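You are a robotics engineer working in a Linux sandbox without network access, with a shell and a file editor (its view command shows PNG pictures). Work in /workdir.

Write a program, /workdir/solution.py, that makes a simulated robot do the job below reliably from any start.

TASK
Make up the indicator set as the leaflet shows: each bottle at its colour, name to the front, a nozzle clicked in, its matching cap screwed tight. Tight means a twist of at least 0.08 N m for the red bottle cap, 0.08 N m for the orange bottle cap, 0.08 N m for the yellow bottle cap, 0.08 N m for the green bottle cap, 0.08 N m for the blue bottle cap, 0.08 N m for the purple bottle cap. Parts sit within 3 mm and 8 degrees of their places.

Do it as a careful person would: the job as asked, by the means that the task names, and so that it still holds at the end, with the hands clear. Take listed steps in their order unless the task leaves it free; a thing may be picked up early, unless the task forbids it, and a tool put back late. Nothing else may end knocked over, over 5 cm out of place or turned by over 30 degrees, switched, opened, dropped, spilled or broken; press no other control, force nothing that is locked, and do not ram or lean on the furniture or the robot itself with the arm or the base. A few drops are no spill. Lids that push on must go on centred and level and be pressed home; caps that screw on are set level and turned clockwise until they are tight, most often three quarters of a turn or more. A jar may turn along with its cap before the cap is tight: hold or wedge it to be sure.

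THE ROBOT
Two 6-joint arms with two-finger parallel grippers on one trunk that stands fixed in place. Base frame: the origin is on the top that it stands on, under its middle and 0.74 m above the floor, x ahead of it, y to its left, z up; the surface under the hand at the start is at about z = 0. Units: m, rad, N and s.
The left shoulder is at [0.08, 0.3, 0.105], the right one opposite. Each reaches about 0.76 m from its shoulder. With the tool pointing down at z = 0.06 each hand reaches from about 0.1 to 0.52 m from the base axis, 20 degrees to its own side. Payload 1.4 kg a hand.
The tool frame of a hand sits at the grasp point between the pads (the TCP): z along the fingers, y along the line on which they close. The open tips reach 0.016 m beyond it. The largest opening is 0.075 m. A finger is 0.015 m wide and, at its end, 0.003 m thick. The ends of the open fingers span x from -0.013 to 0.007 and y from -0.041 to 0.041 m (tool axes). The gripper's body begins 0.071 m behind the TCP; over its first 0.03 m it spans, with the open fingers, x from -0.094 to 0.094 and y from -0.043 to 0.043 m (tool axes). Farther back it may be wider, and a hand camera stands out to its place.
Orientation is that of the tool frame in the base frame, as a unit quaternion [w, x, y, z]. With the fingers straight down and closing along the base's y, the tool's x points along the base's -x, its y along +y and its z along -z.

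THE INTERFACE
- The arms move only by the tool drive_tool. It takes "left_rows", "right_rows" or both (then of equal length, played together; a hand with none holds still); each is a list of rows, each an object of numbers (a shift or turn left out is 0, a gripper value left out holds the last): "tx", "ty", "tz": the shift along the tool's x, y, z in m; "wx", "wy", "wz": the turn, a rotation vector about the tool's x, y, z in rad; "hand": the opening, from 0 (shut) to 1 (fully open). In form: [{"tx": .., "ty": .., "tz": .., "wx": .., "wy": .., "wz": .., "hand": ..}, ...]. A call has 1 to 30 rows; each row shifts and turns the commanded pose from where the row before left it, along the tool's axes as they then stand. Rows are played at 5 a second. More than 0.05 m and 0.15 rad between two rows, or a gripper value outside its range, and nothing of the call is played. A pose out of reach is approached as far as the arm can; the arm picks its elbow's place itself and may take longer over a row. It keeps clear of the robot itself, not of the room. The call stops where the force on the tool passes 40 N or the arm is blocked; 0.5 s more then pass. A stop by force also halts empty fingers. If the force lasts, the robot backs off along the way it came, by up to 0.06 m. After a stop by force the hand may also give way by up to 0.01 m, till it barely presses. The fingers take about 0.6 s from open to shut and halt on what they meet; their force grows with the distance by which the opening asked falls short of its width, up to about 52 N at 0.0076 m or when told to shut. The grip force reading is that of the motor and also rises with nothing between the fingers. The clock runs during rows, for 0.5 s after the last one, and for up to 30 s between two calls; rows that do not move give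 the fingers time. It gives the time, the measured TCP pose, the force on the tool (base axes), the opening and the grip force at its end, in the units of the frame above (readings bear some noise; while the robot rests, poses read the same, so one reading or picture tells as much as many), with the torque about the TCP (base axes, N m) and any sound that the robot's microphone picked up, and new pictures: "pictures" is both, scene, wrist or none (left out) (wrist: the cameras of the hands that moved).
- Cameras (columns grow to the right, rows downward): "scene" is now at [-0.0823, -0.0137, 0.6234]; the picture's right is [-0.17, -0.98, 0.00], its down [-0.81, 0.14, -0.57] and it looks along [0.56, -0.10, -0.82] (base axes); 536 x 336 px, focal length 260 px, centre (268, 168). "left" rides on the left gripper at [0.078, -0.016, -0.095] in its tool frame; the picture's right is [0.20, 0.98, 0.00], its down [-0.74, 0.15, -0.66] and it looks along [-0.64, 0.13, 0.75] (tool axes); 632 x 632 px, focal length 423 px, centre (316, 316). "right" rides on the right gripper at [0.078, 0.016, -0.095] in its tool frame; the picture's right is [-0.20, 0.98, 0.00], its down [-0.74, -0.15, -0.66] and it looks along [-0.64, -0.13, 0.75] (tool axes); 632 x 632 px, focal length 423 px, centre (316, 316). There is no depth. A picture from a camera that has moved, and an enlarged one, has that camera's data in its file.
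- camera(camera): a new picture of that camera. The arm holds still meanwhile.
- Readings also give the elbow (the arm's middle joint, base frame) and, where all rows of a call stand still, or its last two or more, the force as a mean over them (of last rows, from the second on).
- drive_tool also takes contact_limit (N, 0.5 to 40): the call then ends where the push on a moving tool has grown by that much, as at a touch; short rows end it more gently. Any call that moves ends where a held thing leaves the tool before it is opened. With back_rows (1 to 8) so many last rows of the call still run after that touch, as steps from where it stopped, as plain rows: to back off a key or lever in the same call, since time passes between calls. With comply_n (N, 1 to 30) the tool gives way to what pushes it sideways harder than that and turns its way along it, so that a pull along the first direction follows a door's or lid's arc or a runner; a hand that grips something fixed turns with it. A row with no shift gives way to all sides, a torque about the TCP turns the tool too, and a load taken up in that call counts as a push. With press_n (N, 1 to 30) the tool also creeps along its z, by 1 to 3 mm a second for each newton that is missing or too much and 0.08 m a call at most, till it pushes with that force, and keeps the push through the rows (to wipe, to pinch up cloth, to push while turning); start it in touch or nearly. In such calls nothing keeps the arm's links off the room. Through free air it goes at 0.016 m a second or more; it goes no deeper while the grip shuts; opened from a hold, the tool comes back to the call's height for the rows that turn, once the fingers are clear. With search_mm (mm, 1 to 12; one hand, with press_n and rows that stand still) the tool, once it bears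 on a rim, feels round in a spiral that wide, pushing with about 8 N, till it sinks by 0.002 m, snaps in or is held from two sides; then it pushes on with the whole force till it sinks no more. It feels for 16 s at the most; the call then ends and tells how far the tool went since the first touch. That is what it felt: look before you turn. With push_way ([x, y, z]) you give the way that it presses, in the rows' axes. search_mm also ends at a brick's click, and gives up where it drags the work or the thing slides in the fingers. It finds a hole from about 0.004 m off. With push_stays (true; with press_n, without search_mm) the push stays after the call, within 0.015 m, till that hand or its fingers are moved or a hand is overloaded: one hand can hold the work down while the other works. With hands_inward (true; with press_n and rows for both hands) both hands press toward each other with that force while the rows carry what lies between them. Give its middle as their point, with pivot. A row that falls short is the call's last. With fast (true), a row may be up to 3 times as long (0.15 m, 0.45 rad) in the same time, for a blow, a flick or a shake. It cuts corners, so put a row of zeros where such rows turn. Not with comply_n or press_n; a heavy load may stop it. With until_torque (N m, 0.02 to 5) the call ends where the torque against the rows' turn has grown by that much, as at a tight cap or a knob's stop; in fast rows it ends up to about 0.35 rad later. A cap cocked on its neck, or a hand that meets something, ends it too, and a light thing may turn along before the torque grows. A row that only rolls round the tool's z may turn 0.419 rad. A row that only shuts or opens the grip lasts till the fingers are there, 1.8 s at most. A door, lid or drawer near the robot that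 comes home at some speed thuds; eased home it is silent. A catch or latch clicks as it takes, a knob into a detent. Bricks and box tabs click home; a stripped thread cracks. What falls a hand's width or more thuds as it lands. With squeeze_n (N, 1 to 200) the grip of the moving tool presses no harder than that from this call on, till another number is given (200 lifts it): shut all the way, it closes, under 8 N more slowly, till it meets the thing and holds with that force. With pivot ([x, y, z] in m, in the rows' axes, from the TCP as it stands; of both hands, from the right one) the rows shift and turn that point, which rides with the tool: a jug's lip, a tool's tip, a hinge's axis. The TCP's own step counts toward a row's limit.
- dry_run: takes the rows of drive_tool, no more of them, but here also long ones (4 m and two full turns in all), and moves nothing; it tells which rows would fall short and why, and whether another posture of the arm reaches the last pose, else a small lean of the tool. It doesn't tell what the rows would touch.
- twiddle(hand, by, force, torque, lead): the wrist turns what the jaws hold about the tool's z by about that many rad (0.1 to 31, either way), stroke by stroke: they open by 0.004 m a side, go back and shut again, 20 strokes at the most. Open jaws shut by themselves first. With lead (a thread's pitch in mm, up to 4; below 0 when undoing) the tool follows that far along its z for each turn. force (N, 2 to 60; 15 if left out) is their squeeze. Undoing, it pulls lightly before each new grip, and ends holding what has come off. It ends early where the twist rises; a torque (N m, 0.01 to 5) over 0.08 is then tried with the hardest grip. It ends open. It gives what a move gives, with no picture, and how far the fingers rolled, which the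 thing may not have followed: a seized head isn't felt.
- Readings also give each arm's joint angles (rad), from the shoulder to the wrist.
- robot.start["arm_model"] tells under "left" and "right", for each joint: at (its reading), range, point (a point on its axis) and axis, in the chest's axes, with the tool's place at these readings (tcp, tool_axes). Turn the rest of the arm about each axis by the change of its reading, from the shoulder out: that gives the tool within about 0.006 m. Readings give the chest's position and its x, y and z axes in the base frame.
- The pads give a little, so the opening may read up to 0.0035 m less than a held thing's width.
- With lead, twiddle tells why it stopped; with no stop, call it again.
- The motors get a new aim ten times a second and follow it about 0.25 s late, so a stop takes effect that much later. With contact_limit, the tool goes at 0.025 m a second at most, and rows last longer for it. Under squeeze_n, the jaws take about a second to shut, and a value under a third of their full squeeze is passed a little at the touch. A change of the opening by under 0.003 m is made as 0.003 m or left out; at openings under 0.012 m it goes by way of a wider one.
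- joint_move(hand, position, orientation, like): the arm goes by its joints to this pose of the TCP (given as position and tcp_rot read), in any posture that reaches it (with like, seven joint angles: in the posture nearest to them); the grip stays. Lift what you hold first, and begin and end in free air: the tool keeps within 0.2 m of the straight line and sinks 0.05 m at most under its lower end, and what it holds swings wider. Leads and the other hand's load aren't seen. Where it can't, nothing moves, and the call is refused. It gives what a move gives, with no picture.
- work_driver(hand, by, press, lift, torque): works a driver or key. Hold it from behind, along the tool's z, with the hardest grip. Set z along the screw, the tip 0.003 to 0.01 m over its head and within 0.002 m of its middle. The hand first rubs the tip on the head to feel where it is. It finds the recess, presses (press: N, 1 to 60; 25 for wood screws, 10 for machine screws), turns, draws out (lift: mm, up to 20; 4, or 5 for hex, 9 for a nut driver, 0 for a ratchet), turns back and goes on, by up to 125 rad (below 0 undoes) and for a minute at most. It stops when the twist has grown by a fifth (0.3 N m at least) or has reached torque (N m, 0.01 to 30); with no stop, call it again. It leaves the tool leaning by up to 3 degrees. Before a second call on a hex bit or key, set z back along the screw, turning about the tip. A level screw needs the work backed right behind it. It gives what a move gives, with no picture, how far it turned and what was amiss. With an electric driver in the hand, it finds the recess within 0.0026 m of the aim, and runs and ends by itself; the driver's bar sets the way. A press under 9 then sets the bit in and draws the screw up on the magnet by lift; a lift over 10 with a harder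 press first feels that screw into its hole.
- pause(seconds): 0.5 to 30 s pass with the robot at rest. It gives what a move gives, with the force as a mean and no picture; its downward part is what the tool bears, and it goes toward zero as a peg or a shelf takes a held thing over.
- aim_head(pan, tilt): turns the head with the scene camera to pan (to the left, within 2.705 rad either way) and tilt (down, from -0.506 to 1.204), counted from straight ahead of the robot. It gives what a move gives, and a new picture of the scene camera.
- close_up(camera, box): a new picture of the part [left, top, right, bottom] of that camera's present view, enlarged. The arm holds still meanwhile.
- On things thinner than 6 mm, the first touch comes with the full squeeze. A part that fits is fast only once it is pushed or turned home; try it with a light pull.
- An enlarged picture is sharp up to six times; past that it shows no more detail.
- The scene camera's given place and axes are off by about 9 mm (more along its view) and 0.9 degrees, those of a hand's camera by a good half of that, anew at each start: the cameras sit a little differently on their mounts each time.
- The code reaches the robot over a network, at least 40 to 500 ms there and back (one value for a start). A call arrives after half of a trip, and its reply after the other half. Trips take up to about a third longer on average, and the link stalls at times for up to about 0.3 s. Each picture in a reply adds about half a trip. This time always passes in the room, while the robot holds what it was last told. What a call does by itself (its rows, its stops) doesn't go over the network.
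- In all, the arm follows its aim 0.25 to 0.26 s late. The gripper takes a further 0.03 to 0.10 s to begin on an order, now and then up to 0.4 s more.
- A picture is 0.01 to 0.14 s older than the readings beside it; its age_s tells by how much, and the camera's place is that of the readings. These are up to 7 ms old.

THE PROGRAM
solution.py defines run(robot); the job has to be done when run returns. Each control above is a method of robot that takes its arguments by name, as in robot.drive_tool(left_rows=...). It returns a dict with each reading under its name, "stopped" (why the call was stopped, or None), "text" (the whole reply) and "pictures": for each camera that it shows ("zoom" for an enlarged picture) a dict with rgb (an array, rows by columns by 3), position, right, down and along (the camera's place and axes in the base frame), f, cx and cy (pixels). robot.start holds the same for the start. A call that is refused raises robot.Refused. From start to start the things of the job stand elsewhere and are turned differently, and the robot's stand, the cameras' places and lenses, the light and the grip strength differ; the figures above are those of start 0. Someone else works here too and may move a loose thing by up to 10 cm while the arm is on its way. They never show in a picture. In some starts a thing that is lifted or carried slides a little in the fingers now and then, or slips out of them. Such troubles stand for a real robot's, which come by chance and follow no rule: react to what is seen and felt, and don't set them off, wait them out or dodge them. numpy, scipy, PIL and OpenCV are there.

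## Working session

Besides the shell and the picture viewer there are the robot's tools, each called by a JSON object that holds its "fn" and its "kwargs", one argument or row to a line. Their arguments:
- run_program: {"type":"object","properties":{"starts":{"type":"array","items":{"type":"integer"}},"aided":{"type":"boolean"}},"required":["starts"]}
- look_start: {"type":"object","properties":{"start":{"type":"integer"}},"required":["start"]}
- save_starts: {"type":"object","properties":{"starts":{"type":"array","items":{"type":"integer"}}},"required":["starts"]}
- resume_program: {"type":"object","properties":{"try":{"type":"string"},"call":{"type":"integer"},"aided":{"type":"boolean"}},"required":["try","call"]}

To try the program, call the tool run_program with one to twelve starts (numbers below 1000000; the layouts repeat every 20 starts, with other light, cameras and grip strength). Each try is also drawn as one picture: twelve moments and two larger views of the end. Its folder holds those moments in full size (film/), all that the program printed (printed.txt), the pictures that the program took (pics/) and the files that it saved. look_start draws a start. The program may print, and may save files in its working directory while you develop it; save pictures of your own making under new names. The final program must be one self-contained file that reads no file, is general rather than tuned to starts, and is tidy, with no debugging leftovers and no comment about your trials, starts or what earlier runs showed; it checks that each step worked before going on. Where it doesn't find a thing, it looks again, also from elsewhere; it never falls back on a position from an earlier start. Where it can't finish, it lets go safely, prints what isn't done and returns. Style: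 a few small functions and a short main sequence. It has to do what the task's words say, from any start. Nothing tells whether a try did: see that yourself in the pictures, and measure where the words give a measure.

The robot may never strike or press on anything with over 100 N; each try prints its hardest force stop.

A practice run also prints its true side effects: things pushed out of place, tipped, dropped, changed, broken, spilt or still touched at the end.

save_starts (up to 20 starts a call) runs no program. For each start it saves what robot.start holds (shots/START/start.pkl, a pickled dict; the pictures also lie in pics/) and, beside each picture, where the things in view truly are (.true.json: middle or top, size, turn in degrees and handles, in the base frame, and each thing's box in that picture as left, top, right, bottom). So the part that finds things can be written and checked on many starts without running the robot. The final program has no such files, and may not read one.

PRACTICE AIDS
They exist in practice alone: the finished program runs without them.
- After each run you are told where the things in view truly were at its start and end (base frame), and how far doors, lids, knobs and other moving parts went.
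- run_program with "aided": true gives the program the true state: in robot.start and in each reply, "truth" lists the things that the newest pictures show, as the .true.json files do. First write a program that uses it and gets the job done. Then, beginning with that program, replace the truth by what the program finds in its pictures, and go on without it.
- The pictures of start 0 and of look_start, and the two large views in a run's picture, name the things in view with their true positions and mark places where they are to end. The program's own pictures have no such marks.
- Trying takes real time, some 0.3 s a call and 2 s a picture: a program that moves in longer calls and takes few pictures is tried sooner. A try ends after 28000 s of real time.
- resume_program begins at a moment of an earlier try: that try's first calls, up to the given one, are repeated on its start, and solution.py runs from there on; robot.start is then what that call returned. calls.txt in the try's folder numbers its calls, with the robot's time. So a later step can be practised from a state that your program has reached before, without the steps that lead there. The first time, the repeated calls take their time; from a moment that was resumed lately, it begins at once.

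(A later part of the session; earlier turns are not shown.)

```bash
cd /workdir; cat src/g_look.py src/h_carry.py
```

```text
# ---------------------------------------------------------------- looking round

def look_from(arm, tools, costs):
    """Look from the cheapest of the tool poses that the arm can get to."""
    for i in np.argsort(costs)[:4]:
        if np.isfinite(costs[i]):
            with suppress(NoWay):
                arm.travel(arm.joints_for(tools[i]), OPEN)
                return arm.look()
    raise NoWay(f"the {arm.side} arm finds no place to look from")


def look_at(bench, point, liking=lambda eyes: RANDOM.uniform(0, 0.6, len(eyes))):
    """Look at a point with the better placed hand; liking rates the ways from the point to the camera."""
    offers = []
    for arm in bench.arms:
        tools, costs = arm.viewpoints(point)
        eyes = at(tools @ arm.mount) - point
        way = np.linalg.norm(arm.joints_for(tools) - arm.q, axis=1)
        costs = costs + 3 * np.linalg.norm(eyes, axis=1) + 0.2 * np.nan_to_num(way) - liking(unit(eyes))
        offers.append((arm, tools, costs + RANDOM.uniform(0, 0.1, len(costs))))
    return look_from(*min(offers, key=lambda offer: offer[2].min()))


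def zoom_on(bench, corners):
    """An enlarged view of the scene camera that takes in the corners; None if they are out of its picture."""
    for arm in bench.arms:
        arm.park()
    size = np.array(bench.overview["rgb"].shape[1::-1])
    uv = View(bench.overview, picture_pose(bench.overview) @ bench.head_correction).project(corners)
    low, high = np.clip(uv.min(0), 0, size).astype(int), np.clip(uv.max(0), 0, size).astype(int)
    if (high - low).min() > 20:
        reply = bench.call("close_up", camera="scene", box=[*low.tolist(), *high.tolist()])
        return bench.head_view(reply["pictures"]["zoom"])


def views_of_bench(bench, likely_place):
    """Views over the whole bench, nearest to the likely place first: from the head, then twice from the hands."""
    def nearest_first(xs, ys):
        spots = [at(bench.rack.pose @ shift(x, y)) for x in xs for y in ys]
        while spots:
            yield spots.pop(np.argmin([np.linalg.norm(spot - likely_place()) for spot in spots]))

    for spot in nearest_first((-0.08, 0.13), (-0.3, 0, 0.3)):
        view = zoom_on(bench, spot + box([-130, 130], [-175, 175], [0, 60]))
        if view:
            yield view
    for _ in range(2):
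        for spot in nearest_first((-0.1, 0.04, 0.18), np.arange(-0.45, 0.46, 0.15)):
            with suppress(NoWay):
                yield look_at(bench, spot)


def survey(bench):
    """Look round until the places of all loose things are known, or there is nowhere left to look."""
    def missing():
        return [thing for thing in bench.loose() if thing.pose is None and thing.searches <= thing.tries]

    def likely_place():
        thing = missing()[0]
        side = {"bottle": 0.35, "cap": -0.4}.get(thing.kind, 0)
        return at(bench.rack.pose @ shift(0.05, side)) if thing.last_seen is None else thing.last_seen

    for _ in range(2):
        if missing() and missing()[0].last_seen is not None:
            with suppress(NoWay):
                bench.observe(look_at(bench, likely_place()))
    views = views_of_bench(bench, likely_place)
    while missing() and (view := next(views, None)):
        bench.observe(view)
    for thing in missing():
        thing.searches += 1


def find_rack(bench):
    """Find the rack with the scene camera, turning the head if need be, and correct that camera's pose on it."""
    pieces = bench.rack.pieces()
    for pan in (0, 0.35, -0.35, None):
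        view = View(bench.overview, picture_pose(bench.overview))
        T, _ = search(pieces[:6], [shift(0.25, -0.05) @ turn(2, a * DEG) for a in range(-8, 9, 4)], view, 0.22, 0.007)
        T = fit(pieces[:6], T, [view], spread([10, 10, 0], [0, 0, 3]), 10 * MM).pose
        found = fit(pieces, T, [view], spread_in(view.pose, T, 6, 0.6), 4 * MM)
        if found.score > 0.6:
            bench.rack.pose, bench.head_correction = T, inv(view.pose) @ T @ inv(found.pose) @ view.pose
            return
        if pan is not None:
            bench.overview = bench.call("aim_head", pan=pan, tilt=0.95)["pictures"]["scene"]
    raise Failure("the rack is not to be seen")


def find_leaflet(bench):
    """Find the leaflet, for the arms to keep clear of. Where its foot meets the table tells how far off it is."""
    view, pieces = bench.head_view(bench.overview), bench.leaflet.pieces()
    poses = [bench.rack.pose @ shift(0.2, y) @ turn(2, a * DEG) for a in range(-20, 21, 4) for y in (-0.1, 0.1)]
    T, _ = search(pieces, shift(z=0.006) @ poses @ LEAFLET_LEAN, view, 0.13, 0.008)
    sight = unit(at(T @ shift(z=0.15)) - at(view.pose))
    poses = [shift(*at(T) + sight * farther * MM) @ turn(2, heading(T[:, 0]) + a * DEG) @ LEAFLET_LEAN
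             for a in range(-4, 5, 2) for farther in range(-40, 21, 10)]
    T, _ = search(pieces, poses, view, 0.015, 0.003)
    T = fit(pieces, T, [view], spread_in(shift(*at(T)), T, 10, [0, 1, 3]), 10 * MM).pose
    bench.leaflet.pose = shift(*view.on_level(view.project(at(T)), 0) - at(T)) @ T


def find_mount(arm):
    """Raise an arm to its parked posture, and learn where its camera sits from the fingers in its pictures."""
    pictures = [arm.bench.robot.start["pictures"][arm.side]]
    arm.swing(np.minimum(arm.q + [0, -0.1, 0, 0.1, 0, 0], JOINT_HIGH - 0.05))
    for roll in (0, 0.8, -0.8):
        arm.swing(PARKED + [0, 0, 0, 0, 0, roll], OPEN)
        pictures.append(arm.rest(pictures="wrist")["pictures"][arm.side])
        found = fit_mount(arm.side, pictures[-2:], arm.opening)
        if found.score > 0.6:
            arm.mount = found.pose
            return
    raise Failure(f"the {arm.side} hand's camera does not see its fingers")


def calibrate(bench, arm):
    """Learn what an arm's readings miss, from views of the rack."""
    near = min((at(bench.place("bottle", i)) for i in range(1, 5)), key=lambda p: abs(p[1] - 0.08 * SIDE[arm.side]))
    for roll, slant, along in [(0, 10, 0), (50, 0, 0), (95, 15, 0), (10, 30, 0.1), (-50, 0, 0), (-95, 15, 0.03),
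                               (-20, 0, 0.05), (30, 20, 0), (0, 0, 0), (-40, 20, 0), (70, 10, 0.05)]:
        tools, costs = arm.viewpoints(near - [0.02, along * SIDE[arm.side], -0.02])
        off = abs(arm.joints_for(tools)[:, 5] - roll * DEG) + abs(np.pi - lean(tools) - slant * DEG)
        with suppress(NoWay):
            look_from(arm, tools, 0.3 * costs + np.nan_to_num(off))
        if len(arm.sightings) >= 7:
            break
    if len(arm.sightings) < 4:
        raise Failure(f"the {arm.side} hand's camera does not see the rack well enough")


def get_ready(bench):
    find_rack(bench)
    find_leaflet(bench)
    for arm in bench.arms:
        find_mount(arm)
    for view in itertools.islice(views_of_bench(bench, lambda: at(bench.rack.pose)), 6):
        bench.observe(view)
    for arm in bench.arms[::-1]:
        calibrate(bench, arm)


# ---------------------------------------------------------------- picking and carrying

# The point of the pads (tool frame) that meets a part, and the part's height there.
PAD = {"bottle": (-0.004, 0, 0.006), "nozzle": (0, 0, 0.013), "cap": (0, 0, 0.009)}
GRIP_HEIGHT = {"bottle": 0.043, "nozzle": 0.0128, "cap": 0.013}
SQUEEZE = {"bottle": 25, "nozzle": 35, "cap": 30, "block": 15}
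SLIDE = {"bottle": 30, "nozzle": 12, "cap": 12}  # how far (mm) a part can slide down and still be held
SPARE = 0.016  # how much wider than a part the fingers open
UP = shift(z=0.06)
SLANTS = np.unique(np.outer([-1, 1], [0, 10, 20, 30, 40, 50, 55, 60, 75, 90, 110, 135]))


def pinches(kind, most):
    """Tool poses with the pads at the origin, slanted by up to so many degrees about the line on which they close."""
    return turn(1, SLANTS[abs(SLANTS) <= most] * DEG) @ DOWN @ shift(*-np.array(PAD[kind]))


def grips(kind, most=135):
    """Tool poses in a part's frame."""
    sides = shift(z=GRIP_HEIGHT[kind]) @ turn(2, np.arange(4 if kind == "bottle" else 1) * np.pi / 2)
    return (sides[:, None] @ pinches(kind, most if kind == "cap" else min(most, 110))).reshape(-1, 4, 4)


def best_tools(arm, part, poses, choices, margin=0.0025):
    """For each pose of a part and each grip, the least effort and its tool pose; round parts may be spun."""
    spins = turn(2, np.arange(1 if part.kind == "bottle" else 24) * 15 * DEG)
    tools = poses[:, None, None] @ (spins @ choices[:, None])
    opening, obstacles = WIDTH[part.kind] + SPARE, arm.bench.obstacles(arm, part)
    costs = arm.effort(tools, opening, obstacles, margin)
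    fine = np.isfinite(costs)
    costs[fine] += 0.5 * arm.effort(UP @ tools[fine], opening, obstacles, 3 * margin)
    if is_sunk(poses[0]):  # a slanted wrist gives way under a push; a camera on the rack's near side sees the most
        slant = np.pi - lean(tools)
        costs += np.where(slant < 33 * DEG, 2 * slant ** 2, np.inf)
        costs += 0.2 * tools[..., :3, 0] @ arm.bench.rack.pose[:3, 0]
    best = costs.argmin(-1)[..., None]
    return np.take_along_axis(costs, best, -1)[..., 0], np.take_along_axis(tools, best[..., None, None], 2)[:, :, 0]


def free_spots(bench, part, goal, laid, count=16):
    """Poses on clear stretches of the table, on a part's way to its goal, in which it can be stood or laid."""
    points = np.array([(x, y, 0.01, MM) for x in np.arange(0.1, 0.47, 0.03) for y in np.arange(-0.45, 0.46, 0.03)])
    gaps = clearance(points[:, None], bench.obstacles(None, part), 0.09, table=False)
    detour = sum(np.linalg.norm(points[:, :2] - at(T)[:2], axis=1) for T in (part.pose, goal))
    cost, poses = np.where(gaps > 0.045, detour - 3 * gaps, np.inf), []
    turns = turn(2, np.arange(0, 360, 30) * DEG)
    attitudes = list(turns if part.kind == "bottle" else turns[:1])
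    if laid:  # with the same face up
        roll = np.round(heading(part.pose[2] * [-1, 1, 0, 0]) / (np.pi / 2)) * np.pi / 2
        attitudes += list(turns @ lying(part.kind, 0, 0, 0) @ turn(2, roll))
    if laid and part.kind != "bottle":
        attitudes += list(shift(z=0.002) @ turns @ turn(1, 15 * DEG))
    for _ in range(count):
        if np.isfinite(cost.min()):
            x, y = points[cost.argmin(), :2]
            cost[np.linalg.norm(points[:, :2] - [x, y], axis=1) < 0.055] = np.inf
            poses += list(shift(x, y) @ attitudes)
    return np.array(poses)


def at_rest(T):
    """How parts that are let go at T come to rest: one with a lean rocks back onto its foot."""
    return np.where(standing(T)[..., None, None], shift(T[..., 0, 3], T[..., 1, 3]) @ turn(2, heading(T[..., 0])), T)


@dataclass
class Plan:
    cost: float
    arm: Arm
    tool: np.ndarray  # where to grip
    spot: np.ndarray = None  # where to put the part down for another grip, if it cannot go straight to its goal


def plan_carry(bench, part, goal, detours=True):
    """The first leg of the easiest way to get a part to its goal."""
    def offers(poses):
        """Costs and tool poses, by arm, pose and grip."""
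        return map(np.array, zip(*(best_tools(arm, part, poses, grips(part.kind)) for arm in bench.arms)))

    (start, tools), (end, _) = offers(part.pose[None]), offers(goal[None])
    onward, spots = end, []
    if detours and (start + end).min() > 3:
        spots = free_spots(bench, part, goal, not standing(part.pose))
        (stops, _), index = offers(spots), np.arange(len(spots))
        restarts = stops[:, np.where(standing(spots), np.maximum.accumulate(index * (lean(spots) < DEG)), index)]
        for _ in range(3):
            remaining = (restarts + onward.min(1, keepdims=True)).min((0, 2))
            onward = np.concatenate([end, stops + 1 + remaining[:, None]], 1)
    total = start + onward
    side, spot, grip = np.unravel_index(total.argmin(), total.shape)
    return Plan(total.min(), bench.arms[side], tools[side, 0, grip], spots[spot - 1] if spot else None)


def holds(arm, kind):
    return -0.004 < arm.opening - WIDTH[kind] < 0.003


def aim(bench, arm, part, tool, opening):
    """Go above a loose part and look at it afresh. Gives the tool pose that grips it as it now lies."""
    grip = inv(part.pose) @ tool
    arm.travel(arm.joints_for(UP @ tool), opening)
    if part not in bench.observe(arm.look()):
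        part.lose()
        raise Failure(f"the {part} is not where it was")
    change, tool = untwist(inv(tool) @ part.pose @ grip), part.pose @ grip
    if np.linalg.norm(change[:3]) > 0.015 or np.linalg.norm(change[3:]) > 20 * DEG \
            or np.isinf(arm.effort(tool[None], opening, bench.obstacles(arm, part), 0)[0]):
        raise Failure(f"the {part} lies otherwise than it seemed")
    return tool


def fingertips(arm, tool):
    """The height of the fingers' lowest corner, with the tool at this pose."""
    return apply(tool, np.vstack([piece.corners for piece in finger_pieces(arm.opening)]))[:, 2].min()


def feel_table(arm, part, tool):
    """Touch the table with the fingers open round a part. That tells the hand's true height, and so how far off the
    part was when the camera saw it from above. Gives the tool pose that grips it."""
    sight = part.middle() - at(arm.tool @ arm.mount)
    if not arm.slide(shift(z=-0.035) @ tool, 0.025, contact_limit=4)["stopped"]:
        return tool
    error = fingertips(arm, arm.tool)
    if abs(error) > 0.012:
        raise Failure(f"the fingers have met something on their way to the {part}")
    arm.correction = shift(z=-error) @ arm.correction
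    change = shift(*(sight[:2] * error / sight[2]))
    part.pose = change @ part.pose
    return change @ tool


def close_in(arm, part, tool):
    """Go down from above until the open fingers are round a part, and shut them. Gives the tool pose aimed at."""
    arm.settle(UP @ tool, 0.003)
    if part.kind == "nozzle" and not standing(part.pose):  # the fingertips have to get well under its middle
        tool = shift(z=min(part.middle()[2] - 0.0065 - fingertips(arm, tool), 0)) @ tool
    height, obstacles = fingertips(arm, tool), arm.bench.obstacles(arm, part)
    if height < 0.012 and arm.gaps(arm.joints_for(shift(z=-height) @ tool)[None], arm.opening, obstacles)[0] > 0:
        tool = feel_table(arm, part, tool)
    elif arm.slide(tool, 0.025, contact_limit=8)["stopped"] and arm.tool[2, 3] > tool[2, 3] + 0.005:
        raise Failure(f"the fingers have met something on their way to the {part}")
    arm.settle(tool, 0.001)
    if apart(arm.tool, tool) > (0.004 if part.kind == "nozzle" else 0.008):
        raise Failure(f"the fingers cannot get to the {part}")
    arm.rest(opening=0, squeeze_n=SQUEEZE[part.kind])
    return tool


def release(arm):
    """Open the fingers and draw them straight up."""
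    arm.load = None
    arm.rest(opening=arm.opening + SPARE)
    arm.slide(UP @ arm.tool, 0.08)


def pick(bench, arm, part, tool):
    """Grip a loose part and lift it."""
    tool = close_in(arm, part, aim(bench, arm, part, tool, WIDTH[part.kind] + SPARE))
    if not holds(arm, part.kind):
        part.lose()
        raise Failure(f"the grip on the {part} has missed")
    arm.load, arm.hold = part, shift(*at(inv(tool) @ arm.tool) * -np.array([1, 0, 1])) @ inv(tool) @ part.pose
    arm.slide(UP @ tool, 0.06)


def ways_out(bench, part, count=8):
    """Shifts over the table after which a part is easier to grip, each with its half way, and their costs."""
    bearing, length = np.reshape(np.meshgrid(np.arange(0, 360, 15) * DEG, [0.03, 0.06, 0.09]), (2, -1))
    ways = np.array([shift(k * length * np.cos(bearing), k * length * np.sin(bearing), MM) for k in (0.2, 0.6, 1)])
    balls = balls_at(np.concatenate([np.eye(4)[None], *ways]) @ part.pose, np.array(PART_BALLS[part.kind]) * MM)
    gaps = clearance(balls, bench.obstacles(None, part), 0.06, table=False)
    now, gaps = gaps[0], gaps[1:].reshape(3, -1)
    efforts = [best_tools(arm, part, ways[-1] @ part.pose, grips(part.kind))[0].min(1) for arm in bench.arms]
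    costs = np.minimum(np.min(efforts, 0), 5) - 30 * gaps[-1] + 5 * length + 300 * np.maximum(now - gaps, 0).max(0)
    best = np.argsort(costs)[:count]
    return ways[1:, best], costs[best]


def draw_clear(bench, part):
    """Pinch a part that lies too near to something else, any way round, and draw it into the open."""
    corners, bearings, offers = np.vstack(part.bodies()), np.arange(0, 360, 15) * DEG, []
    ways, worth = ways_out(bench, part)
    heights = np.array([0, max(corners[:, 2].max() - 0.007 - part.middle()[2], 0)])
    for arm, frame in itertools.product(bench.arms, shift(*part.middle()) @ turn(2, bearings)):
        across = apply(inv(frame), corners)[:, 1]
        opening, obstacles = np.ptp(across) + SPARE / 2, bench.obstacles(arm, part)
        pads = frame @ shift(0, across.min() + np.ptp(across) / 2, heights)
        tools = (pads[:, None] @ pinches(part.kind, 50)).reshape(-1, 4, 4)
        costs = arm.effort(np.array([tools, UP @ tools]), opening, obstacles, MM).sum(0) + 2 * worth[:, None]
        if np.isfinite(costs.min()):
            costs += arm.effort(ways[:, :, None] @ tools, opening, obstacles, MM).mean(0)
        way, tool = np.unravel_index(costs.argmin(), costs.shape)
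        offers.append((costs.min() if opening < OPEN else np.inf, arm, tools[tool], opening, ways[-1, way]))
    cost, arm, tool, opening, way = min(offers, key=lambda offer: offer[0])
    if np.isinf(cost):
        raise NoWay(f"the {part} cannot be gripped where it is")
    close_in(arm, part, aim(bench, arm, part, tool, opening))
    if part.kind == "bottle" and abs(part.pose[2, :2]).min() > 0.5:  # on an edge; let go askew, it tips onto a face
        way = way @ part.pose @ turn(2, 18 * DEG) @ inv(part.pose)
    arm.slide(way @ arm.tool, 0.025, contact_limit=8)
    release(arm)
    part.pose = way @ part.pose
    part.lose()


def way_for_block(bench, part, riders):
    """The shift of the block that gives most room to a part right beside it; None if there is no call for one."""
    block, points = bench.block, box(np.linspace(-20, 20, 5), np.linspace(-135, 135, 28), [8])
    bearing, length = np.reshape(np.meshgrid(np.arange(0, 360, 15) * DEG, [0.02, 0.037]), (2, -1))
    ways = np.c_[length * np.cos(bearing), length * np.sin(bearing), 0 * length] - bench.block_shift
    balls = balls_at(shift(*np.multiply.outer(ways, np.linspace(0, 1, 4)).swapaxes(0, 1)) @ block.pose,
                     np.insert(points, 3, 0, axis=1))
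    others = [(kind, pose) for kind, pose in bench.obstacles(None, part) if all(pose is not t.pose for t in riders)]
    room = clearance(balls, [(part.kind, part.pose)], 0.05, table=False)
    rest = clearance(balls, others, 0.02, table=False)
    gain = room[:, -1] - room[:, 0] - 0.6 * sum(gaps[:, 0] ** 0.5 - gaps.min(1) ** 0.5 for gaps in (room, rest))
    if room[0, 0] < 0.015 and gain.max() > 0.008:
        return shift(*ways[gain.argmax()])


def slide_block(bench, part):
    """Slide the block a little along the table if it is in the way of a part. Whether it has been tried."""
    block = bench.block
    riders = [thing for thing in bench.loose() if thing.pose is not None and BLOCK_TOP in bench.tops(thing.middle())]
    if block.pose is None or part in riders or np.vstack(part.bodies())[:, 2].min() > 0.004:
        return False
    way = way_for_block(bench, part, riders)
    if way is None:
        return False
    tools = (block.pose @ shift(0, np.arange(-2, 3) * HOLE_PITCH, 0.02))[:, None] @ turn(2, np.array([-90, 90]) * DEG)
    tools = (tools.reshape(-1, 1, 4, 4) @ turn(1, np.array([-20, 0, 20]) * DEG) @ DOWN).reshape(-1, 4, 4)
    costs = np.array([arm.effort(np.array([UP @ tools, tools, way @ tools]), 0.06, bench.obstacles(arm, block), MM)
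                      for arm in bench.arms]).sum(1) + 3 * apart(tools, block.pose)
    side, best = np.unravel_index(costs.argmin(), costs.shape)
    if np.isinf(costs.min()):
        return False
    arm = bench.arms[side]
    arm.travel(arm.joints_for(UP @ tools[best]), 0.06)
    arm.look()
    close_in(arm, block, tools[best])
    before = arm.tool
    if abs(arm.opening - 0.039) < 0.004:
        arm.slide(way @ before, 0.025, contact_limit=10)
    moved = (at(arm.tool) - at(before)) * [1, 1, 0]
    release(arm)
    bench.block_shift += moved
    for thing in riders:
        thing.pose, thing.sharpness = shift(*moved) @ thing.pose, 0
    bench.observe(arm.look())
    return True


def measure_hold(arm, view):
    """Find how the part sits in the fingers; it may have slid or swung."""
    part, tool = arm.load, arm.tool
    pieces = shape("nozzle", "shaded") if part.kind == "nozzle" else part.pieces()
    pads = tool @ shift(*PAD[part.kind])
    best = Fit(None, -1, 0)
    for slides, swings in [([0], [0]), (np.arange(-9, SLIDE[part.kind] + 1, 3), np.arange(-24, 25, 6))]:
        poses = [shift(z=-slide * MM) @ pads @ turn(1, swing * DEG) @ inv(pads) @ part.pose
                 for slide in slides for swing in swings]
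        T, _ = search(pieces, poses, view, 0, 0.002)
        found = fit(pieces, T, [view], spread_in(pads, T, [1.5, 0.5, 2.5], [1, 4, 1]), 3 * MM)
        if found.score > best.score + 0.15:
            best = found
        if best.score > 0.75:
            break
    if best.score > 0.6:
        part.pose, arm.hold = best.pose, inv(tool) @ best.pose


def bring(arm, goal):
    """Carry the part to above its goal. Gives the view from there, and the goal, spun to suit the arm."""
    part = arm.load
    for _ in range(3):
        hold = arm.hold
        costs, tools = best_tools(arm, part, goal[None], inv(hold)[None], MM)
        if np.isinf(costs[0, 0]):
            raise NoWay(f"the {part} cannot be taken to its place as it is held")
        arm.travel(arm.joints_for(UP @ tools[0, 0]))
        view = arm.look()
        if part.kind != "nozzle" or lean(hold) > 145 * DEG:  # held askew, its outline tells too little
            measure_hold(arm, view)
        if lean(inv(hold) @ arm.hold) < 6 * DEG:
            break
    return view, tools[0, 0] @ hold


def lower(arm, goal, height, tolerance):
    """Line the held part up this high over its goal, and lower it until it touches."""
    T = goal @ inv(arm.hold)
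    arm.settle(shift(z=arm.tool[2, 3] - T[2, 3]) @ T, 0.003)
    if not arm.slide(shift(z=height + MM) @ T, 0.025, contact_limit=5)["stopped"]:
        arm.settle(shift(z=height) @ T, tolerance)
        arm.slide(shift(z=-0.006) @ T, 0.015, contact_limit=5)


def put_down(bench, arm, spot, slack=0.008):
    part = arm.load
    view, spot = bring(arm, spot)
    bench.observe(view)
    lower(arm, spot, 0.008, 0.003)
    if part.pose[2, 3] > spot[2, 3] + slack:
        raise Failure(f"the {part} cannot be got down to the table")
    release(arm)
    part.pose, part.sharpness = at_rest(shift(*(at(part.pose) - at(spot)) * [1, 1, 0]) @ spot), 0


def back_off(arm, outward):
    """Raise a hand over the bottles, and move it this far away from its own shoulder."""
    if arm.shut and not arm.load:
        arm.rest(opening=arm.opening + SPARE)
    if arm.tool[2, 3] < CRUISE + 0.04 or outward:
        away = outward * unit((at(arm.tool) - at(arm_base(arm.side)))[:2])
        arm.slide(shift(*away, max(CRUISE + 0.05 - arm.tool[2, 3], 0)) @ arm.tool, 0.06)


def set_aside(bench, arm, tilt):
    """Put the held part down on the nearest clear spot, tilted by this much more if it must be."""
    part = arm.load
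    spots = shift(z=abs(tilt) * 0.02) @ free_spots(bench, part, part.pose, True, 30) @ turn(1, tilt)
    costs, _ = best_tools(arm, part, spots, inv(arm.hold)[None])
    best = (costs[:, 0] + 4 * apart(spots, arm.tool) + 2 * lean(spots)).argmin()
    put_down(bench, arm, spots[best], SLIDE[part.kind] * MM + 0.008)


def let_go(arm):
    """Lower the held part until it touches, and leave it there."""
    part = arm.load
    arm.slide(shift(z=-part.pose[2, 3]) @ arm.tool, 0.025, contact_limit=4)
    release(arm)
    part.lose()


def recover(bench):
    """After a step that has failed: get the hands clear, and put down what they hold."""
    for arm in bench.arms:
        for outward, tilt in ((0, 0), (0.02, 0), (0.02, 0.3), (0.04, -0.3), (0.02, 0.6), (0.02, -0.6)):
            with suppress(Failure):
                back_off(arm, outward)
                if arm.load:
                    set_aside(bench, arm, tilt)
                break
        with suppress(Failure):
            if arm.load:
                let_go(arm)


def read_name(bench, bottle):
    """Look round a bottle until it is known which face bears its name."""
    for _ in range(5):
        if bottle.pose is None or bottle.faces[0] > 0.3 or (bottle.faces[1:] < -0.3).all():
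            return
        normals = -(bottle.pose @ turn(2, np.flatnonzero(bottle.faces > -0.3) * np.pi / 2))[:, :3, 0]
        bench.observe(look_at(bench, bottle.middle(), lambda eyes: 3 * ramp(eyes @ normals.T, 0.2, 0.45).sum(1)))


def fetch(bench, part, goal):
    """Get a part into a hand that can take it to its goal, by way of the table if need be. Gives that arm."""
    for _ in range(7):
        survey(bench)
        if part.kind == "bottle":
            read_name(bench, part)
        if part.pose is None:
            raise Failure(f"the {part} is not to be found")
        if slide_block(bench, part):
            continue
        plan = plan_carry(bench, part, goal)
        if np.isinf(plan.cost):
            draw_clear(bench, part)
            continue
        pick(bench, plan.arm, part, plan.tool)
        if plan.spot is None:
            return plan.arm
        put_down(bench, plan.arm, plan.spot)
    raise Failure(f"the {part} cannot be got to its place")
```

```bash
cd /workdir; cat src/e_arm.py src/f_bench.py
```

```text
# ---------------------------------------------------------------- the arms

class Failure(Exception):
    """A step has not worked out."""


class NoWay(Failure):
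    """A move is not possible; nothing has moved."""


RANDOM = np.random.default_rng(0)
OPEN = 0.075
PARKED = np.array([0, -0.1, 1.6, 1.45, 0, 0])
CRUISE = BOTTLE_TOP + 0.012
YAW_PLAY = 0.14 * DEG
# What the readings miss: each joint's zero, the foot's pose, the joints' give per m of lever, the wrist's play.
USUAL_ERRORS = np.r_[np.zeros(10), -0.5 * DEG, 0, [0.028] * 4, [0.15 * DEG] * 2]
ERROR_SPREAD = np.r_[[2.5 * DEG] * 6, 0.015, 0.015, 0.006, [0.4 * DEG] * 3, [0.005] * 4, [0.1 * DEG] * 2]


def sag(side, q, errors):
    """How far the arm's weight turns each joint beyond its reading."""
    *links, hand, _ = arm_frames(side, q)
    middle = at(hand @ shift(0.001, 0, 0.06))
    axes = [F[..., :3, 1] for F in links] + [(hand @ turn(2, -q[..., 5]))[..., :3, 0]]
    levers = np.stack([(np.cross(Z, middle - at(F)) * a).sum(-1) for F, a in zip(links + [hand], axes)], -1)
    angles = np.zeros(q.shape)
    angles[..., 1:5] = errors[12:16] * levers
    angles[..., 3:5] += errors[16:] * np.tanh(levers[..., 2:] / 0.003)
    return angles


def true_frames(side, q, errors):
    q = q + errors[:6]
    return [twist(errors[6:12]) @ F for F in arm_frames(side, q + sag(side, q, errors))]


def grown(balls):
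    """The corners of cubes round the balls (n, 4)."""
    return balls[:, None, :3] + balls[:, None, 3:] * box([-1, 1], [-1, 1], [-1, 1]) / MM


class Arm:
    """One arm: where its tool truly is, what it holds, and its moves."""

    def __init__(self, bench, side):
        self.bench, self.side = bench, side
        self.errors, self.sightings, self.correction = USUAL_ERRORS, [], np.eye(4)
        self.mount = nominal_mount(side)
        self.q, self.play = np.zeros(6), 0.0
        self.load, self.hold = None, None  # the part in the fingers, and its pose in the tool frame
        self.shut = False
        self.shunned = []  # postures in which a step has failed

    def take_readings(self, reply):
        self.reading = shift(*reply[self.side + "_position"])
        self.reading[:3, :3] = Rotation.from_quat(np.roll(reply[self.side + "_tcp_rot"], -1)).as_matrix()
        before, self.q = self.q, inverse(self.side, self.reading)
        self.play = np.clip(self.play + self.q[0] - before[0], -YAW_PLAY, YAW_PLAY)
        self.opening = reply[self.side + "_gripper_width"]
        if self.load:
            self.load.pose = self.tool @ self.hold

    @property
    def joints(self):
        return self.q - self.play * np.eye(6)[0]

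    @property
    def tool(self):
        return self.correction @ true_frames(self.side, self.joints, self.errors)[-1]

    @property
    def doubt(self):
        """How far the tool may be from where it is taken to be."""
        return max(0.045 * 0.6 ** len(self.sightings), 0.003)

    def joints_for(self, T):
        q = inverse(self.side, inv(twist(self.errors[6:12])) @ T)
        return q - self.errors[:6] - sag(self.side, q, self.errors)

    def calibrate(self, tool, covariance):
        """Refit the arm's errors, now that the tool is seen to be at this pose."""
        noise = covariance + spread(0.4, 0.2) ** 2
        self.sightings.append((self.joints, tool, np.linalg.cholesky(inv(noise)).T))
        qs, tools, weights = map(np.array, zip(*self.sightings))

        def misses(x):
            model = true_frames(self.side, qs, USUAL_ERRORS + ERROR_SPREAD * x)[-1]
            return np.r_[(weights @ untwist(inv(tools) @ model)[..., None]).ravel(), x]

        x = least_squares(misses, (self.errors - USUAL_ERRORS) / ERROR_SPREAD, loss="soft_l1", f_scale=2).x
        self.errors, self.correction = USUAL_ERRORS + ERROR_SPREAD * x, np.eye(4)
        self.correction = tool @ inv(self.tool)
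        if self.load:
            self.load.pose = tool @ self.hold

    def balls(self, q, opening, laden=False):
        *links, _, tool = true_frames(self.side, q, self.errors)
        balls = [balls_at(tool, hand_balls(self.side, opening)), link_balls(*links)]
        if laden and self.load:
            balls.append(balls_at(tool @ self.hold, np.array(PART_BALLS[self.load.kind]) * MM))
        return np.concatenate(balls, -2)

    def bodies(self):
        """What this arm hides from the other cameras."""
        hand = box([-98, 105], [-55, 55], [-150, -60]), box([-60, 12], [-55, 55], [-60, 18])
        links = grown(link_balls(*true_frames(self.side, self.q, self.errors)[:3]))
        foot = apply(arm_base(self.side), box([-50, 50], [-50, 50], [0, 140]))
        return [apply(self.tool, part) for part in hand] + [np.vstack([foot, links[0]]), *links]

    def drive(self, poses, opening=None, **options):
        """Play the rows that take the tool, as it is read, through the poses."""
        poses = np.concatenate([[self.reading], poses])
        steps = untwist(inv(poses[:-1]) @ poses[1:]).round(6).tolist()
        rows = [dict(zip(("tx", "ty", "tz", "wx", "wy", "wz"), step)) for step in steps]
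        if opening is not None and not self.load:
            rows[0]["hand"], self.shut = min(opening / OPEN, 1), opening == 0
        reply = self.bench.call("drive_tool", **{self.side + "_rows": rows}, **options)
        if self.load and "left the tool" in str(reply["stopped"]):
            self.bench.call("pause", seconds=0.6)  # time for empty fingers to close
        if self.load and self.opening < 2 * MM:
            part, self.load = self.load, None
            part.lose()
            raise Failure(f"the {part} has slipped out of the fingers")
        return reply

    def rest(self, rows=1, **options):
        return self.drive([self.reading] * rows, **options)

    def swing(self, goal, opening=None):
        """Move the joints evenly to the goal."""
        rows = np.inf
        while rows > 30:
            path = forward(self.side, np.linspace(self.q, goal, 21))
            steps = np.linalg.norm(untwist(inv(path[:-1]) @ path[1:]).reshape(-1, 2, 3), axis=2)
            rows = int(20 * (steps / [0.04, 0.14]).max()) + 1
            reply = self.drive(forward(self.side, np.linspace(self.q, goal, rows + 1)[1:31]), opening)
            if reply["stopped"] or "robot's body" in reply["text"]:
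                raise Failure(f"the {self.side} arm was stopped on its way")

    def reading_for(self, T):
        """What is read with the tool at the true pose T."""
        q = self.q + self.joints_for(T) - self.joints_for(self.tool)
        return forward(self.side, q) if np.isfinite(q).all() else self.reading @ inv(self.tool) @ T

    def slide(self, T, speed=0.1, **options):
        """Move the tool straight to the true pose T."""
        d = untwist(inv(self.reading) @ self.reading_for(T))
        rows = min(int(max(np.linalg.norm(d[:3]) / (0.2 * speed), np.linalg.norm(d[3:]) / 0.1)) + 1, 30)
        return self.drive([self.reading @ twist(d * (k + 1) / rows) for k in range(rows)], **options)

    def settle(self, T, tolerance):
        """Bring the tool to T against the joints' friction, but not against what may be in the way."""
        told = at(self.tool)
        for _ in range(6):
            miss, off = untwist(inv(self.tool) @ T), at(T) - at(self.tool)
            there = np.linalg.norm(off * [1, 1, 0.6]) < tolerance and np.linalg.norm(miss[3:]) < 1.2 * DEG
            if there or np.linalg.norm(told - at(self.tool)) > 0.009:
                return
            told = told + 0.85 * off
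            self.slide(self.tool @ twist(0.85 * miss))

    def pressing(self, force):
        """The options of a call that pushes straight down with this force."""
        way = unit(at(inv(self.reading) @ self.reading_for(shift(z=-0.005) @ self.tool)))
        return dict(press_n=force, push_way=way.round(4).tolist())

    def own_gaps(self, q, opening):
        """For each posture, the gap between the hand and its own upper arm."""
        shoulder, *_, tool = arm_frames(self.side, q)
        hand = balls_at(inv(shoulder) @ tool, hand_balls(self.side, opening + 0.024))
        return (np.minimum(np.linalg.norm(np.minimum(hand[..., :3], [1, 1, 0]), axis=-1) - 0.02,
                           np.linalg.norm(hand[..., :3], axis=-1) - 0.034) - hand[..., 3]).min(-1)

    def gaps(self, q, opening, obstacles, enough=0.05, laden=False):
        return np.minimum(clearance(self.balls(q, opening, laden), obstacles, enough), self.own_gaps(q, opening))

    def is_clear(self, route, opening, obstacles, margin, height):
        """Whether a route of postures keeps its distance, and stays above the height away from its ends."""
        path = np.vstack([np.linspace(a, b, int(abs(b - a).max() / 0.04) + 2) for a, b in zip(route, route[1:])])
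        reach = np.linalg.norm(at(inv(arm_base(self.side)) @ arm_frames(self.side, path)[3])[:, :2], axis=1)
        if reach.min() < min(0.1, reach[0], reach[-1]) - 0.01:  # over the arm's foot, the tool's pose fixes no yaw
            return False
        balls = self.balls(path, opening, laden=True)
        lowest, place = (balls[..., 2] - balls[..., 3]).min(1), balls[:, 0, :2]
        floor = np.min([lowest[i] - 0.008 + 0.7 * np.linalg.norm(place - place[i], axis=1) for i in (0, -1)], 0)
        if (lowest < np.minimum(floor, height)).any():
            return False
        gaps = self.gaps(path, opening, obstacles, laden=True)
        return gaps.min() > min(margin, gaps[0] - MM, gaps[-1] - MM)

    def routes(self, goal, count=700):
        """Routes to the goal by way of higher postures, the shortest first."""
        ends = np.array([self.q, goal])
        high = np.where([1, 0, 0, 0, 0, 1], ends, PARKED + [0, 0, -0.25, 0, 0, 0])
        high = high + (high[::-1] - high) * RANDOM.uniform(0, 1, (count, 2, 6)) ** 3
        vias = ends + (high - ends) * RANDOM.uniform(0, 1, (count, 2, 1)) ** 1.5
        scatter = RANDOM.normal(0, 0.05, vias.shape) * RANDOM.choice([1, 1, 5], (count, 1, 1))
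        vias = np.clip(vias + scatter, JOINT_LOW + 0.05, JOINT_HIGH - 0.05)
        routes = [ends] + [np.insert(ends, 1, via if k % 3 == 2 else via[k % 3], 0) for k, via in enumerate(vias)]
        return sorted(routes, key=lambda r: np.linalg.norm(np.diff(r, axis=0), axis=1).sum() + 0.3 * len(r))

    def travel(self, goal, opening=None):
        """Go to the posture goal through free air, once the other arm is parked."""
        for other in self.bench.arms:
            if other is not self and goal is not PARKED:
                other.park()
        obstacles, width = self.bench.obstacles(self), max(self.opening, opening or 0)
        standards = [(0.01, CRUISE), (0.005, 0.03)][:2 if self.load else 1]
        route = next((route for margin, height in standards for route in self.routes(goal)
                      if self.is_clear(route, width, obstacles, margin + self.doubt, height)), None)
        if route is None:
            raise NoWay(f"there is no clear way for the {self.side} arm")
        self.correction = np.eye(4)
        for posture in route[1:]:
            self.swing(posture, opening)

    def park(self):
        if abs(self.q - PARKED).max() > 0.1:
            self.travel(PARKED)

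    def effort(self, tools, opening, obstacles, margin):
        """How awkward each of the tool poses is; infinite out of reach or within the margin of anything."""
        cost = np.full(tools.shape[:-2], np.inf)
        slant = np.pi - lean(tools)
        possible = (slant < 63 * DEG) & (abs(tools[..., 2, 1]) < 0.12)
        q = self.joints_for(tools[possible])
        room, gaps, crowding = joint_room(q), np.zeros(len(q)), np.zeros(len(q))
        reserve = min(margin, 0.008)
        reached = (room > 0.02 + 6 * reserve) & (q[:, 2] > JOINT_LOW[2] + 35 * reserve)
        gaps[reached] = self.gaps(q[reached], opening, obstacles, margin + 0.012)
        folded = (gaps > margin) & (q[:, 2] > 2)
        crowding[folded] = np.maximum(0.024 - self.own_gaps(q[folded], opening), 0)
        terms = slant[possible] * (0.7 + slant[possible]) + 3 * np.maximum(0.2 - room, 0) + 0.1 * abs(q[:, 5]) \
            + 0.4 * q[:, 1] + 3 * np.maximum(0.9 - q[:, 2], 0) + 60 * (margin + 0.012 - gaps) + 100 * crowding \
            + sum(ramp(-np.linalg.norm(q - posture, axis=1), -0.6, -0.3) for posture in self.shunned)
        cost[possible] = np.where(gaps > margin, terms, np.inf)
        return cost

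    def look(self):
        """A view from this hand's camera; where it shows the rack, the arm is calibrated on it."""
        picture = self.rest(pictures="wrist")["pictures"][self.side]
        hidden = [apply(self.tool, piece.corners) for piece in finger_pieces(self.opening)]
        hidden.append(apply(self.tool, box([-100, 16], [-55, 55], [-100, -63])))
        hidden += [body for arm in self.bench.arms if arm is not self for body in arm.bodies()]
        view = View(picture, self.tool @ self.mount).without(hidden, 4)
        self.bench.sight_rack(self, view)
        view.pose = self.tool @ self.mount
        return view

    def viewpoints(self, point, distances=(0.22, 0.26, 0.3)):
        """Tool poses from which the camera sees the point past the fingers, with their costs."""
        bearing, slant, distance = np.reshape(np.meshgrid(np.arange(24) * 15 * DEG, np.arange(-1, 4) * 10 * DEG,
                                                          distances), (3, -1))
        aimed = at(self.mount) + distance[:, None] * [-np.sin(28 * DEG), 0, np.cos(28 * DEG)]
        tools = shift(*point) @ turn(2, bearing) @ turn(1, -slant) @ DOWN @ shift(*-aimed.T)
        cost = self.effort(tools, OPEN, self.bench.obstacles(self), 0.012 + self.doubt)
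        return tools, np.where(at(tools)[:, 2] > CRUISE + 0.025 + self.doubt, cost, np.inf)


# ---------------------------------------------------------------- the bench and the things on it

@dataclass(eq=False)
class Thing:
    kind: str
    colour: str = None
    pose: np.ndarray = None  # None while its place is not known
    last_seen: np.ndarray = None
    sharpness: float = 0.0  # pixels per m in the picture that gave the pose
    placed: bool = False  # at its place in the set
    done: bool = False  # and there for good: clicked in or screwed tight
    tries: int = 0
    turned: float = 0.0  # how far a cap has been screwed on
    searches: int = 0  # how often it has been looked for everywhere in vain
    faces: np.ndarray = field(default_factory=lambda: np.zeros(4))  # the evidence for a bottle's name on each

    def __str__(self):
        return " ".join(filter(None, (self.colour, self.kind)))

    @property
    def may_have_fallen(self):
        return self.kind in WIDTH and self.last_seen is not None

    def lose(self):
        if self.pose is not None:
            self.last_seen, self.pose, self.searches = at(self.pose) * [1, 1, 0], None, 0
        self.placed = self.done = False

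    def weigh_faces(self, evidence):
        """Take in more evidence for a bottle's name on each face, and turn its pose to suit the likeliest."""
< truncated lines 293-355 >
...], np.linspace(-9, 9, 7), heights))
        facing = unit(at(view.pose) - points.mean(0)) @ -F[:3, 0]
        uv = view.project(points)
        yield uv[(sample(view.open, uv) > 0.99) & (facing > max(0.2, 300 / view.pixels_per_m(F)))]


def read_faces(view, T):
    """For each face of a bottle at T: above 0 where the view shows the name on it, below where it shows none."""
    pale = [sample(view.feature("hsv"), uv)[:, 1] < 0.33 for uv in on_faces(view, T, np.linspace(28, 43, 6))]
    return np.array([np.clip((p.mean() - 0.35) / 0.3, -1, 1) * len(p) / 42 if len(p) > 20 else 0 for p in pale])


def wears(view, T, colour):
    """Whether a bottle at T shows a sleeve of this colour."""
    uv = np.vstack(list(on_faces(view, T, [21, 23, 30, 36, 42, 48])))
    vivid = sample(view.feature("hsv"), uv)[:, 1] > 0.33
    return vivid.sum() > 4 and sample(view.feature(colour), uv[vivid]).mean() > 0.5


class Bench:
    """The robot, and what is known of the things before it."""

    def __init__(self, robot):
        self.robot = robot
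        self.arms = [Arm(self, side) for side in SIDE]
        for arm in self.arms:
            arm.take_readings(robot.start)
        self.rack, self.leaflet, self.block = Thing("rack", done=True), Thing("leaflet"), Thing("block")
        self.bottles = [Thing("bottle", colour) for colour in COLOURS]
        self.caps = [Thing("cap", colour) for colour in COLOURS]
        self.nozzles = [Thing("nozzle") for _ in COLOURS]
        self.parts = self.bottles + self.caps + self.nozzles
        self.things = [self.rack, self.leaflet, self.block] + self.parts
        self.overview, self.head_correction = robot.start["pictures"]["scene"], np.eye(4)
        self.block_shift = np.zeros(3)  # how far the robot has slid the block
        self.clicks = []  # where the tool was whenever a click was heard

    def call(self, control, **arguments):
        try:
            reply = getattr(self.robot, control)(**arguments)
        except self.robot.Refused as refusal:
            raise Failure(f"the robot refused a call: {refusal}") from refusal
        if "left_position" in reply:
            for arm in self.arms:
                arm.take_readings(reply)
        if any(sound in str(reply.get("heard")) for sound in ("snap", "click")):
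            self.clicks.append(min((arm.tool for arm in self.arms), key=lambda tool: tool[2, 3]))
        return reply

    def has_clicked(self, place):
        return any(np.linalg.norm((at(tool) - at(place))[:2]) < SOCKET_PITCH / 2 for tool in self.clicks)

    def loose(self):
        held = [arm.load for arm in self.arms]
        return [thing for thing in [self.block] + self.parts if not thing.placed and thing not in held]

    def obstacles(self, arm, besides=None):
        """What is in the way of an arm. To get at a part that has given trouble, it may go nearer to the stand."""
        held = [other.load for other in self.arms]
        stand = twist(sum(other.errors[6:12] for other in self.arms) / 2)
        stand = shift(-0.005 * min(besides.tries if besides else 0, 3)) @ stand
        return [(t.kind, t.pose) for t in self.things if t.pose is not None and t is not besides and t not in held] \
            + [("pole", stand)] + [("arm foot", stand @ arm_base(side)) for side in SIDE] \
            + [("parked arm", stand @ arm_base(other.side)) for other in self.arms if arm not in (other, None)]

    def place(self, kind, i):
        """Where a part is to end, at the rack's i-th colour."""
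        return self.rack.pose @ shift(0, (2.5 - i) * SOCKET_PITCH, SOCKET_FLOOR + SEAT[kind])

    def seats(self, kind):
        """The poses in which a loose part may sit in a hole or on a neck."""
        free = [i for i in range(6) if kind in WIDTH and self.bottles[i].placed != (kind == "bottle")]
        seats = [self.place(kind, i) @ shift(z=RESTING[kind]) for i in free]
        if kind == "nozzle" and self.block.pose is not None:
            seats[:0] = self.block.pose @ shift(0, (2.5 - np.arange(6)) * HOLE_PITCH, BLOCK_TOP - STEM)
        return seats

    def on_bench(self, point):
        x, y, _ = at(inv(self.rack.pose) @ shift(*point))
        return point[0] > 0.03 and x < 0.45 and abs(y) < 0.6

    def tops(self, point, reach=0.0):
        """The heights of the tops within reach of a point: the table's, the block's, the rack's."""
        ball = np.array([[*point[:2], 0, 0]])
        return [0] + [top for slab, top in ((self.block, BLOCK_TOP), (self.rack, RACK_TOP)) if slab.pose is not None
                      and clearance(ball, [(slab.kind, slab.pose)], table=False) <= reach]

    def head_view(self, picture):
        view = View(picture, picture_pose(picture) @ self.head_correction)
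        return view.without([body for arm in self.arms for body in arm.bodies()])

    def view_of(self, thing, T, view):
        """The view without what stands before this thing at T."""
        eye, middle = at(view.pose), thing.middle(T)
        far = np.linalg.norm(middle - eye) - 0.006 if thing.kind in WIDTH else np.inf
        before = [part for part in self.parts if part.pose is not None and np.linalg.norm(part.middle() - eye) < far]
        ahead = np.array([[[*middle[:2], 0, 0]], [[*(middle + 5 * MM * unit(eye - middle))[:2], 0, 0]]])
        for slab in (self.rack, self.block):
            if slab.pose is not None and T[2, 3] < 0.02:
                gaps = clearance(ahead, [(slab.kind, slab.pose)], 0.1, table=False)
                before += [slab] * int(0 < gaps[1] < gaps[0])
        return view.without([body for other in before if other is not thing for body in other.bodies()])

    def sight_rack(self, arm, view):
        """Calibrate an arm on the rack, if its camera's view shows enough of it."""
        pieces, T, doubt, tool = self.rack.pieces(), self.rack.pose, arm.doubt, arm.tool
        view = self.view_of(self.rack, T, view)
        tags = view.project(apply(T, np.array([piece.corners.mean(0) for piece in pieces[:6]])))
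        if sample(view.open, tags).sum() < 1.5 or view.pixels_per_m(T) < 900:
            return
        shifts, turns = doubt / MM / 2, doubt / MM / 8
        if doubt > 0.004:
            poses = [T @ turn(2, a * turns * DEG) @ shift(z=z * doubt) for a in np.linspace(-1.5, 1.5, 7)
                     for z in (-0.4, 0, 0.4)]
            T, _ = search(pieces[:6], poses, view, doubt * 1.3, 0.004)
            T = fit(pieces[:6], T, [view], spread_in(tool, T, 8, 4), 8 * MM).pose
            shifts, turns = 8, 4
        found = fit(pieces, T, [view], spread_in(tool, T, shifts, turns), 3 * MM)
        if found.score > 0.55 and found.shown > 0.12:
            S = spread(shifts, turns)
            arm.calibrate(self.rack.pose @ inv(found.pose) @ tool, S @ inv(found.information + np.eye(6)) @ S)

    def trace(self, thing, view, poses, radius, pieces=None):
        """Fit a thing that rests in one of the poses, within the radius. The camera's height may be off."""
        view, pieces = self.view_of(thing, poses[0], view), pieces or thing.pieces(is_sunk(poses[0]))
        step = np.clip(radius / 5, 1.5 * MM, 3 * MM if thing.kind == "nozzle" else 5 * MM)
        T, _ = search(pieces, poses, view, radius, step)
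        middle = thing.middle(T)
        sight = (middle - at(view.pose)) / (middle - at(view.pose))[2]
        if view.pixels_per_m(T) > 1800:
            T, _ = search(pieces, shift(*np.outer(sight, [0, -0.005, 0.005])) @ T, view, 1.5 * step, step / 2)
        frame = shift(*thing.middle(T)) @ turn(2, heading(T[:3, 2]))
        found = fit(pieces, T, [view], spread_in(frame, T, [5, 5, 3], [0, 0, 12]), 1.5 * step)
        if thing.kind == "bottle" and standing(T) and 0.45 < found.score < 0.75:  # it may be turned otherwise
            for start in found.pose @ turn(2, np.array([-15, 15]) * DEG):
                turned = fit(pieces, start, [view], spread([5, 5, 3], [0, 0, 12]), 1.5 * step)
                found = turned if turned.score > found.score + 0.08 else found
        if thing.may_have_fallen and thing.kind != "nozzle" and abs(T[2, 2]) < 0.7 and found.score < 0.85:
            propped = fit(pieces, found.pose, [view], spread_in(frame, found.pose, [5, 5, 5], [0, 15, 12]), 8 * MM)
            found = propped if propped.score > found.score + 0.12 else found
        found.pose = shift(*sight * (middle - thing.middle(found.pose))[2]) @ found.pose
        return found

    def note(self, thing, view, found):
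        """Take over a fitted pose, unless a much sharper picture has given nearly the same."""
        sharpness = view.pixels_per_m(found.pose) * found.shown
        moved = np.inf if thing.pose is None else apart(thing.pose, found.pose)
        if moved > 0.02:
            thing.faces = np.zeros(4)
        if moved > 0.008 or sharpness > 0.7 * thing.sharpness:
            thing.pose, thing.sharpness = found.pose, sharpness
        if thing.kind == "bottle":
            thing.weigh_faces(read_faces(self.view_of(thing, found.pose, view), found.pose))
        for other in self.loose():
            if other.pose is not None and other is not thing and self.block not in (thing, other) \
                    and np.linalg.norm((other.middle() - thing.middle())[:2]) < WIDTH[thing.kind] * 0.75:
                other.lose()

    def confirm(self, thing, view):
        """Whether the view shows the thing at its place. One that plainly is not there is lost."""
        if thing.pose is None or view.pixels_per_m(thing.pose) < 800 \
                or not sample(view.open, view.project(np.vstack(thing.bodies() + [thing.middle()]))).any():
            return False
        if thing is self.block:  # its long edges would leave a search free to slide it
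            found = fit(thing.pieces(), thing.pose, [self.view_of(thing, thing.pose, view)],
                        spread([4, 4, 0], [0, 0, 2]), 8 * MM)
        else:
            found = self.trace(thing, view, [thing.pose], 0.012)
        if thing.kind == "nozzle" and 0.35 < found.score < 0.6:  # in the hand's shadow it is partly the darker
            shaded = self.trace(thing, view, [found.pose], 0.004, shape("nozzle", "shaded")[is_sunk(found.pose):])
            found = shaded if shaded.score > 0.65 else found
        if found.score > 0.7 - 0.22 * found.shown and found.shown > 0.4:
            self.note(thing, view, found)
            return True
        if found.score < 0.35 and found.shown > 0.8 and view.pixels_per_m(thing.pose) > 0.6 * thing.sharpness:
            thing.lose()
        return False

    def spots(self, thing, view, known):
        """The points of the table over which the view shows the thing's colour, clear of the known things.
        For a part that may have fallen, the tops of the rack and the block are looked over as well."""
        covers = [[body for t in known for body in t.bodies()]]
        if thing.may_have_fallen:
            covers.append([body for t in known if t not in (self.rack, self.block) for body in t.bodies()]
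                          + [apply(self.rack.pose, tag.corners) for tag in self.rack.pieces()[:6]])
        spots = []
        for cover in covers:
            spots += [spot for spot in blobs(view.without(cover, 5), thing) if self.on_bench(spot)
                      and (thing.pose is None or np.linalg.norm(spot - thing.middle()) < 0.15)
                      and all(np.linalg.norm(spot - other) > 0.005 for other in spots)][:4]
        return spots

    def fits_at(self, thing, view, spot):
        """Fits of a part that is seen over a spot of the table, in each attitude and on each top it may rest on."""
        radius, sight = 0.024 if thing.kind == "bottle" else 0.012, spot - at(view.pose)
        for top in (0, BLOCK_TOP, RACK_TOP)[:3 if thing.may_have_fallen else 1]:
            point = spot + sight * top / sight[2]
            for poses in attitudes(thing) * (top in self.tops(point, radius + 0.008)):
                found = self.trace(thing, view, shift(*point[:2], top) @ poses, radius)
                under, near = (self.tops(thing.middle(found.pose), reach) for reach in (0, 0.008))
                if thing.kind == "nozzle" and thing.may_have_fallen and RACK_TOP in near and found.score < 0.88:
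                    continue  # the rack is white, too
                if top in near and top >= max(under):
                    yield found

    def block_fits_at(self, view, spot):
        """The fit of the block that is seen over a spot. Its long edges leave it free to slide: an end has to show."""
        found = self.trace(self.block, view, shift(*spot[:2]) @ attitudes(self.block)[0], 0.05)
        found = self.trace(self.block, view, found.pose @ shift(y=np.arange(-0.12, 0.121, 0.008)), 0.005)
        ends = view.project(apply(found.pose, box([-10, 0, 10], [-140, 140], [16])))
        return [found] * bool(sample(self.view_of(self.block, found.pose, view).open, ends).sum() > 1.5)

    def detect(self, thing, view):
        """Look for a thing wherever the view shows nothing known that is as large as it.
        After searches in vain, a poorer fit will do."""
        def is_free(T):
            return all(t.kind != thing.kind or np.linalg.norm(t.middle() - thing.middle(T)) > 0.013 for t in known)

        def is_sound(found):
            least = (0.8 if thing.kind == "cap" else 0.68) - 0.05 * min(thing.searches, 3)
            return found.score > least and found.shown > 0.45 \
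                and found.score * found.shown > 0.42 and is_free(found.pose) \
                and (thing.kind != "bottle" or wears(view, found.pose, thing.colour))

        def merit(found):  # what lies low is the likelier
            return found.score + 0.3 * found.shown - 2 * found.pose[2, 3]

        known = [t for t in self.things if t is not thing and t.pose is not None
                 and (t.placed or WIDTH.get(t.kind, 1) >= WIDTH.get(thing.kind, 1))]
        seated = ([self.trace(thing, view, [T], 0.004)] for T in self.seats(thing.kind)
                  if is_free(T) and view.pixels_per_m(T) > 800)
        loose = (self.block_fits_at(view, spot) if thing is self.block else self.fits_at(thing, view, spot)
                 for spot in self.spots(thing, view, known))
        for fits in itertools.chain(seated, loose):
            found = max(filter(is_sound, fits), key=merit, default=None)
            if found:
                thing.lose()
                self.note(thing, view, found)
                return True
        return False

    def observe(self, view):
        """Bring the loose things' places up to date. Gives those that the view shows."""
        seen = [thing for thing in self.loose() if self.confirm(thing, view)]
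        for thing in self.loose():
            if thing not in seen and (thing.pose is None or thing.kind != "nozzle"):
                if self.detect(thing, view):
                    seen.append(thing)
                elif thing.kind == "nozzle":
                    break
        return [thing for thing in seen if thing.pose is not None]
```

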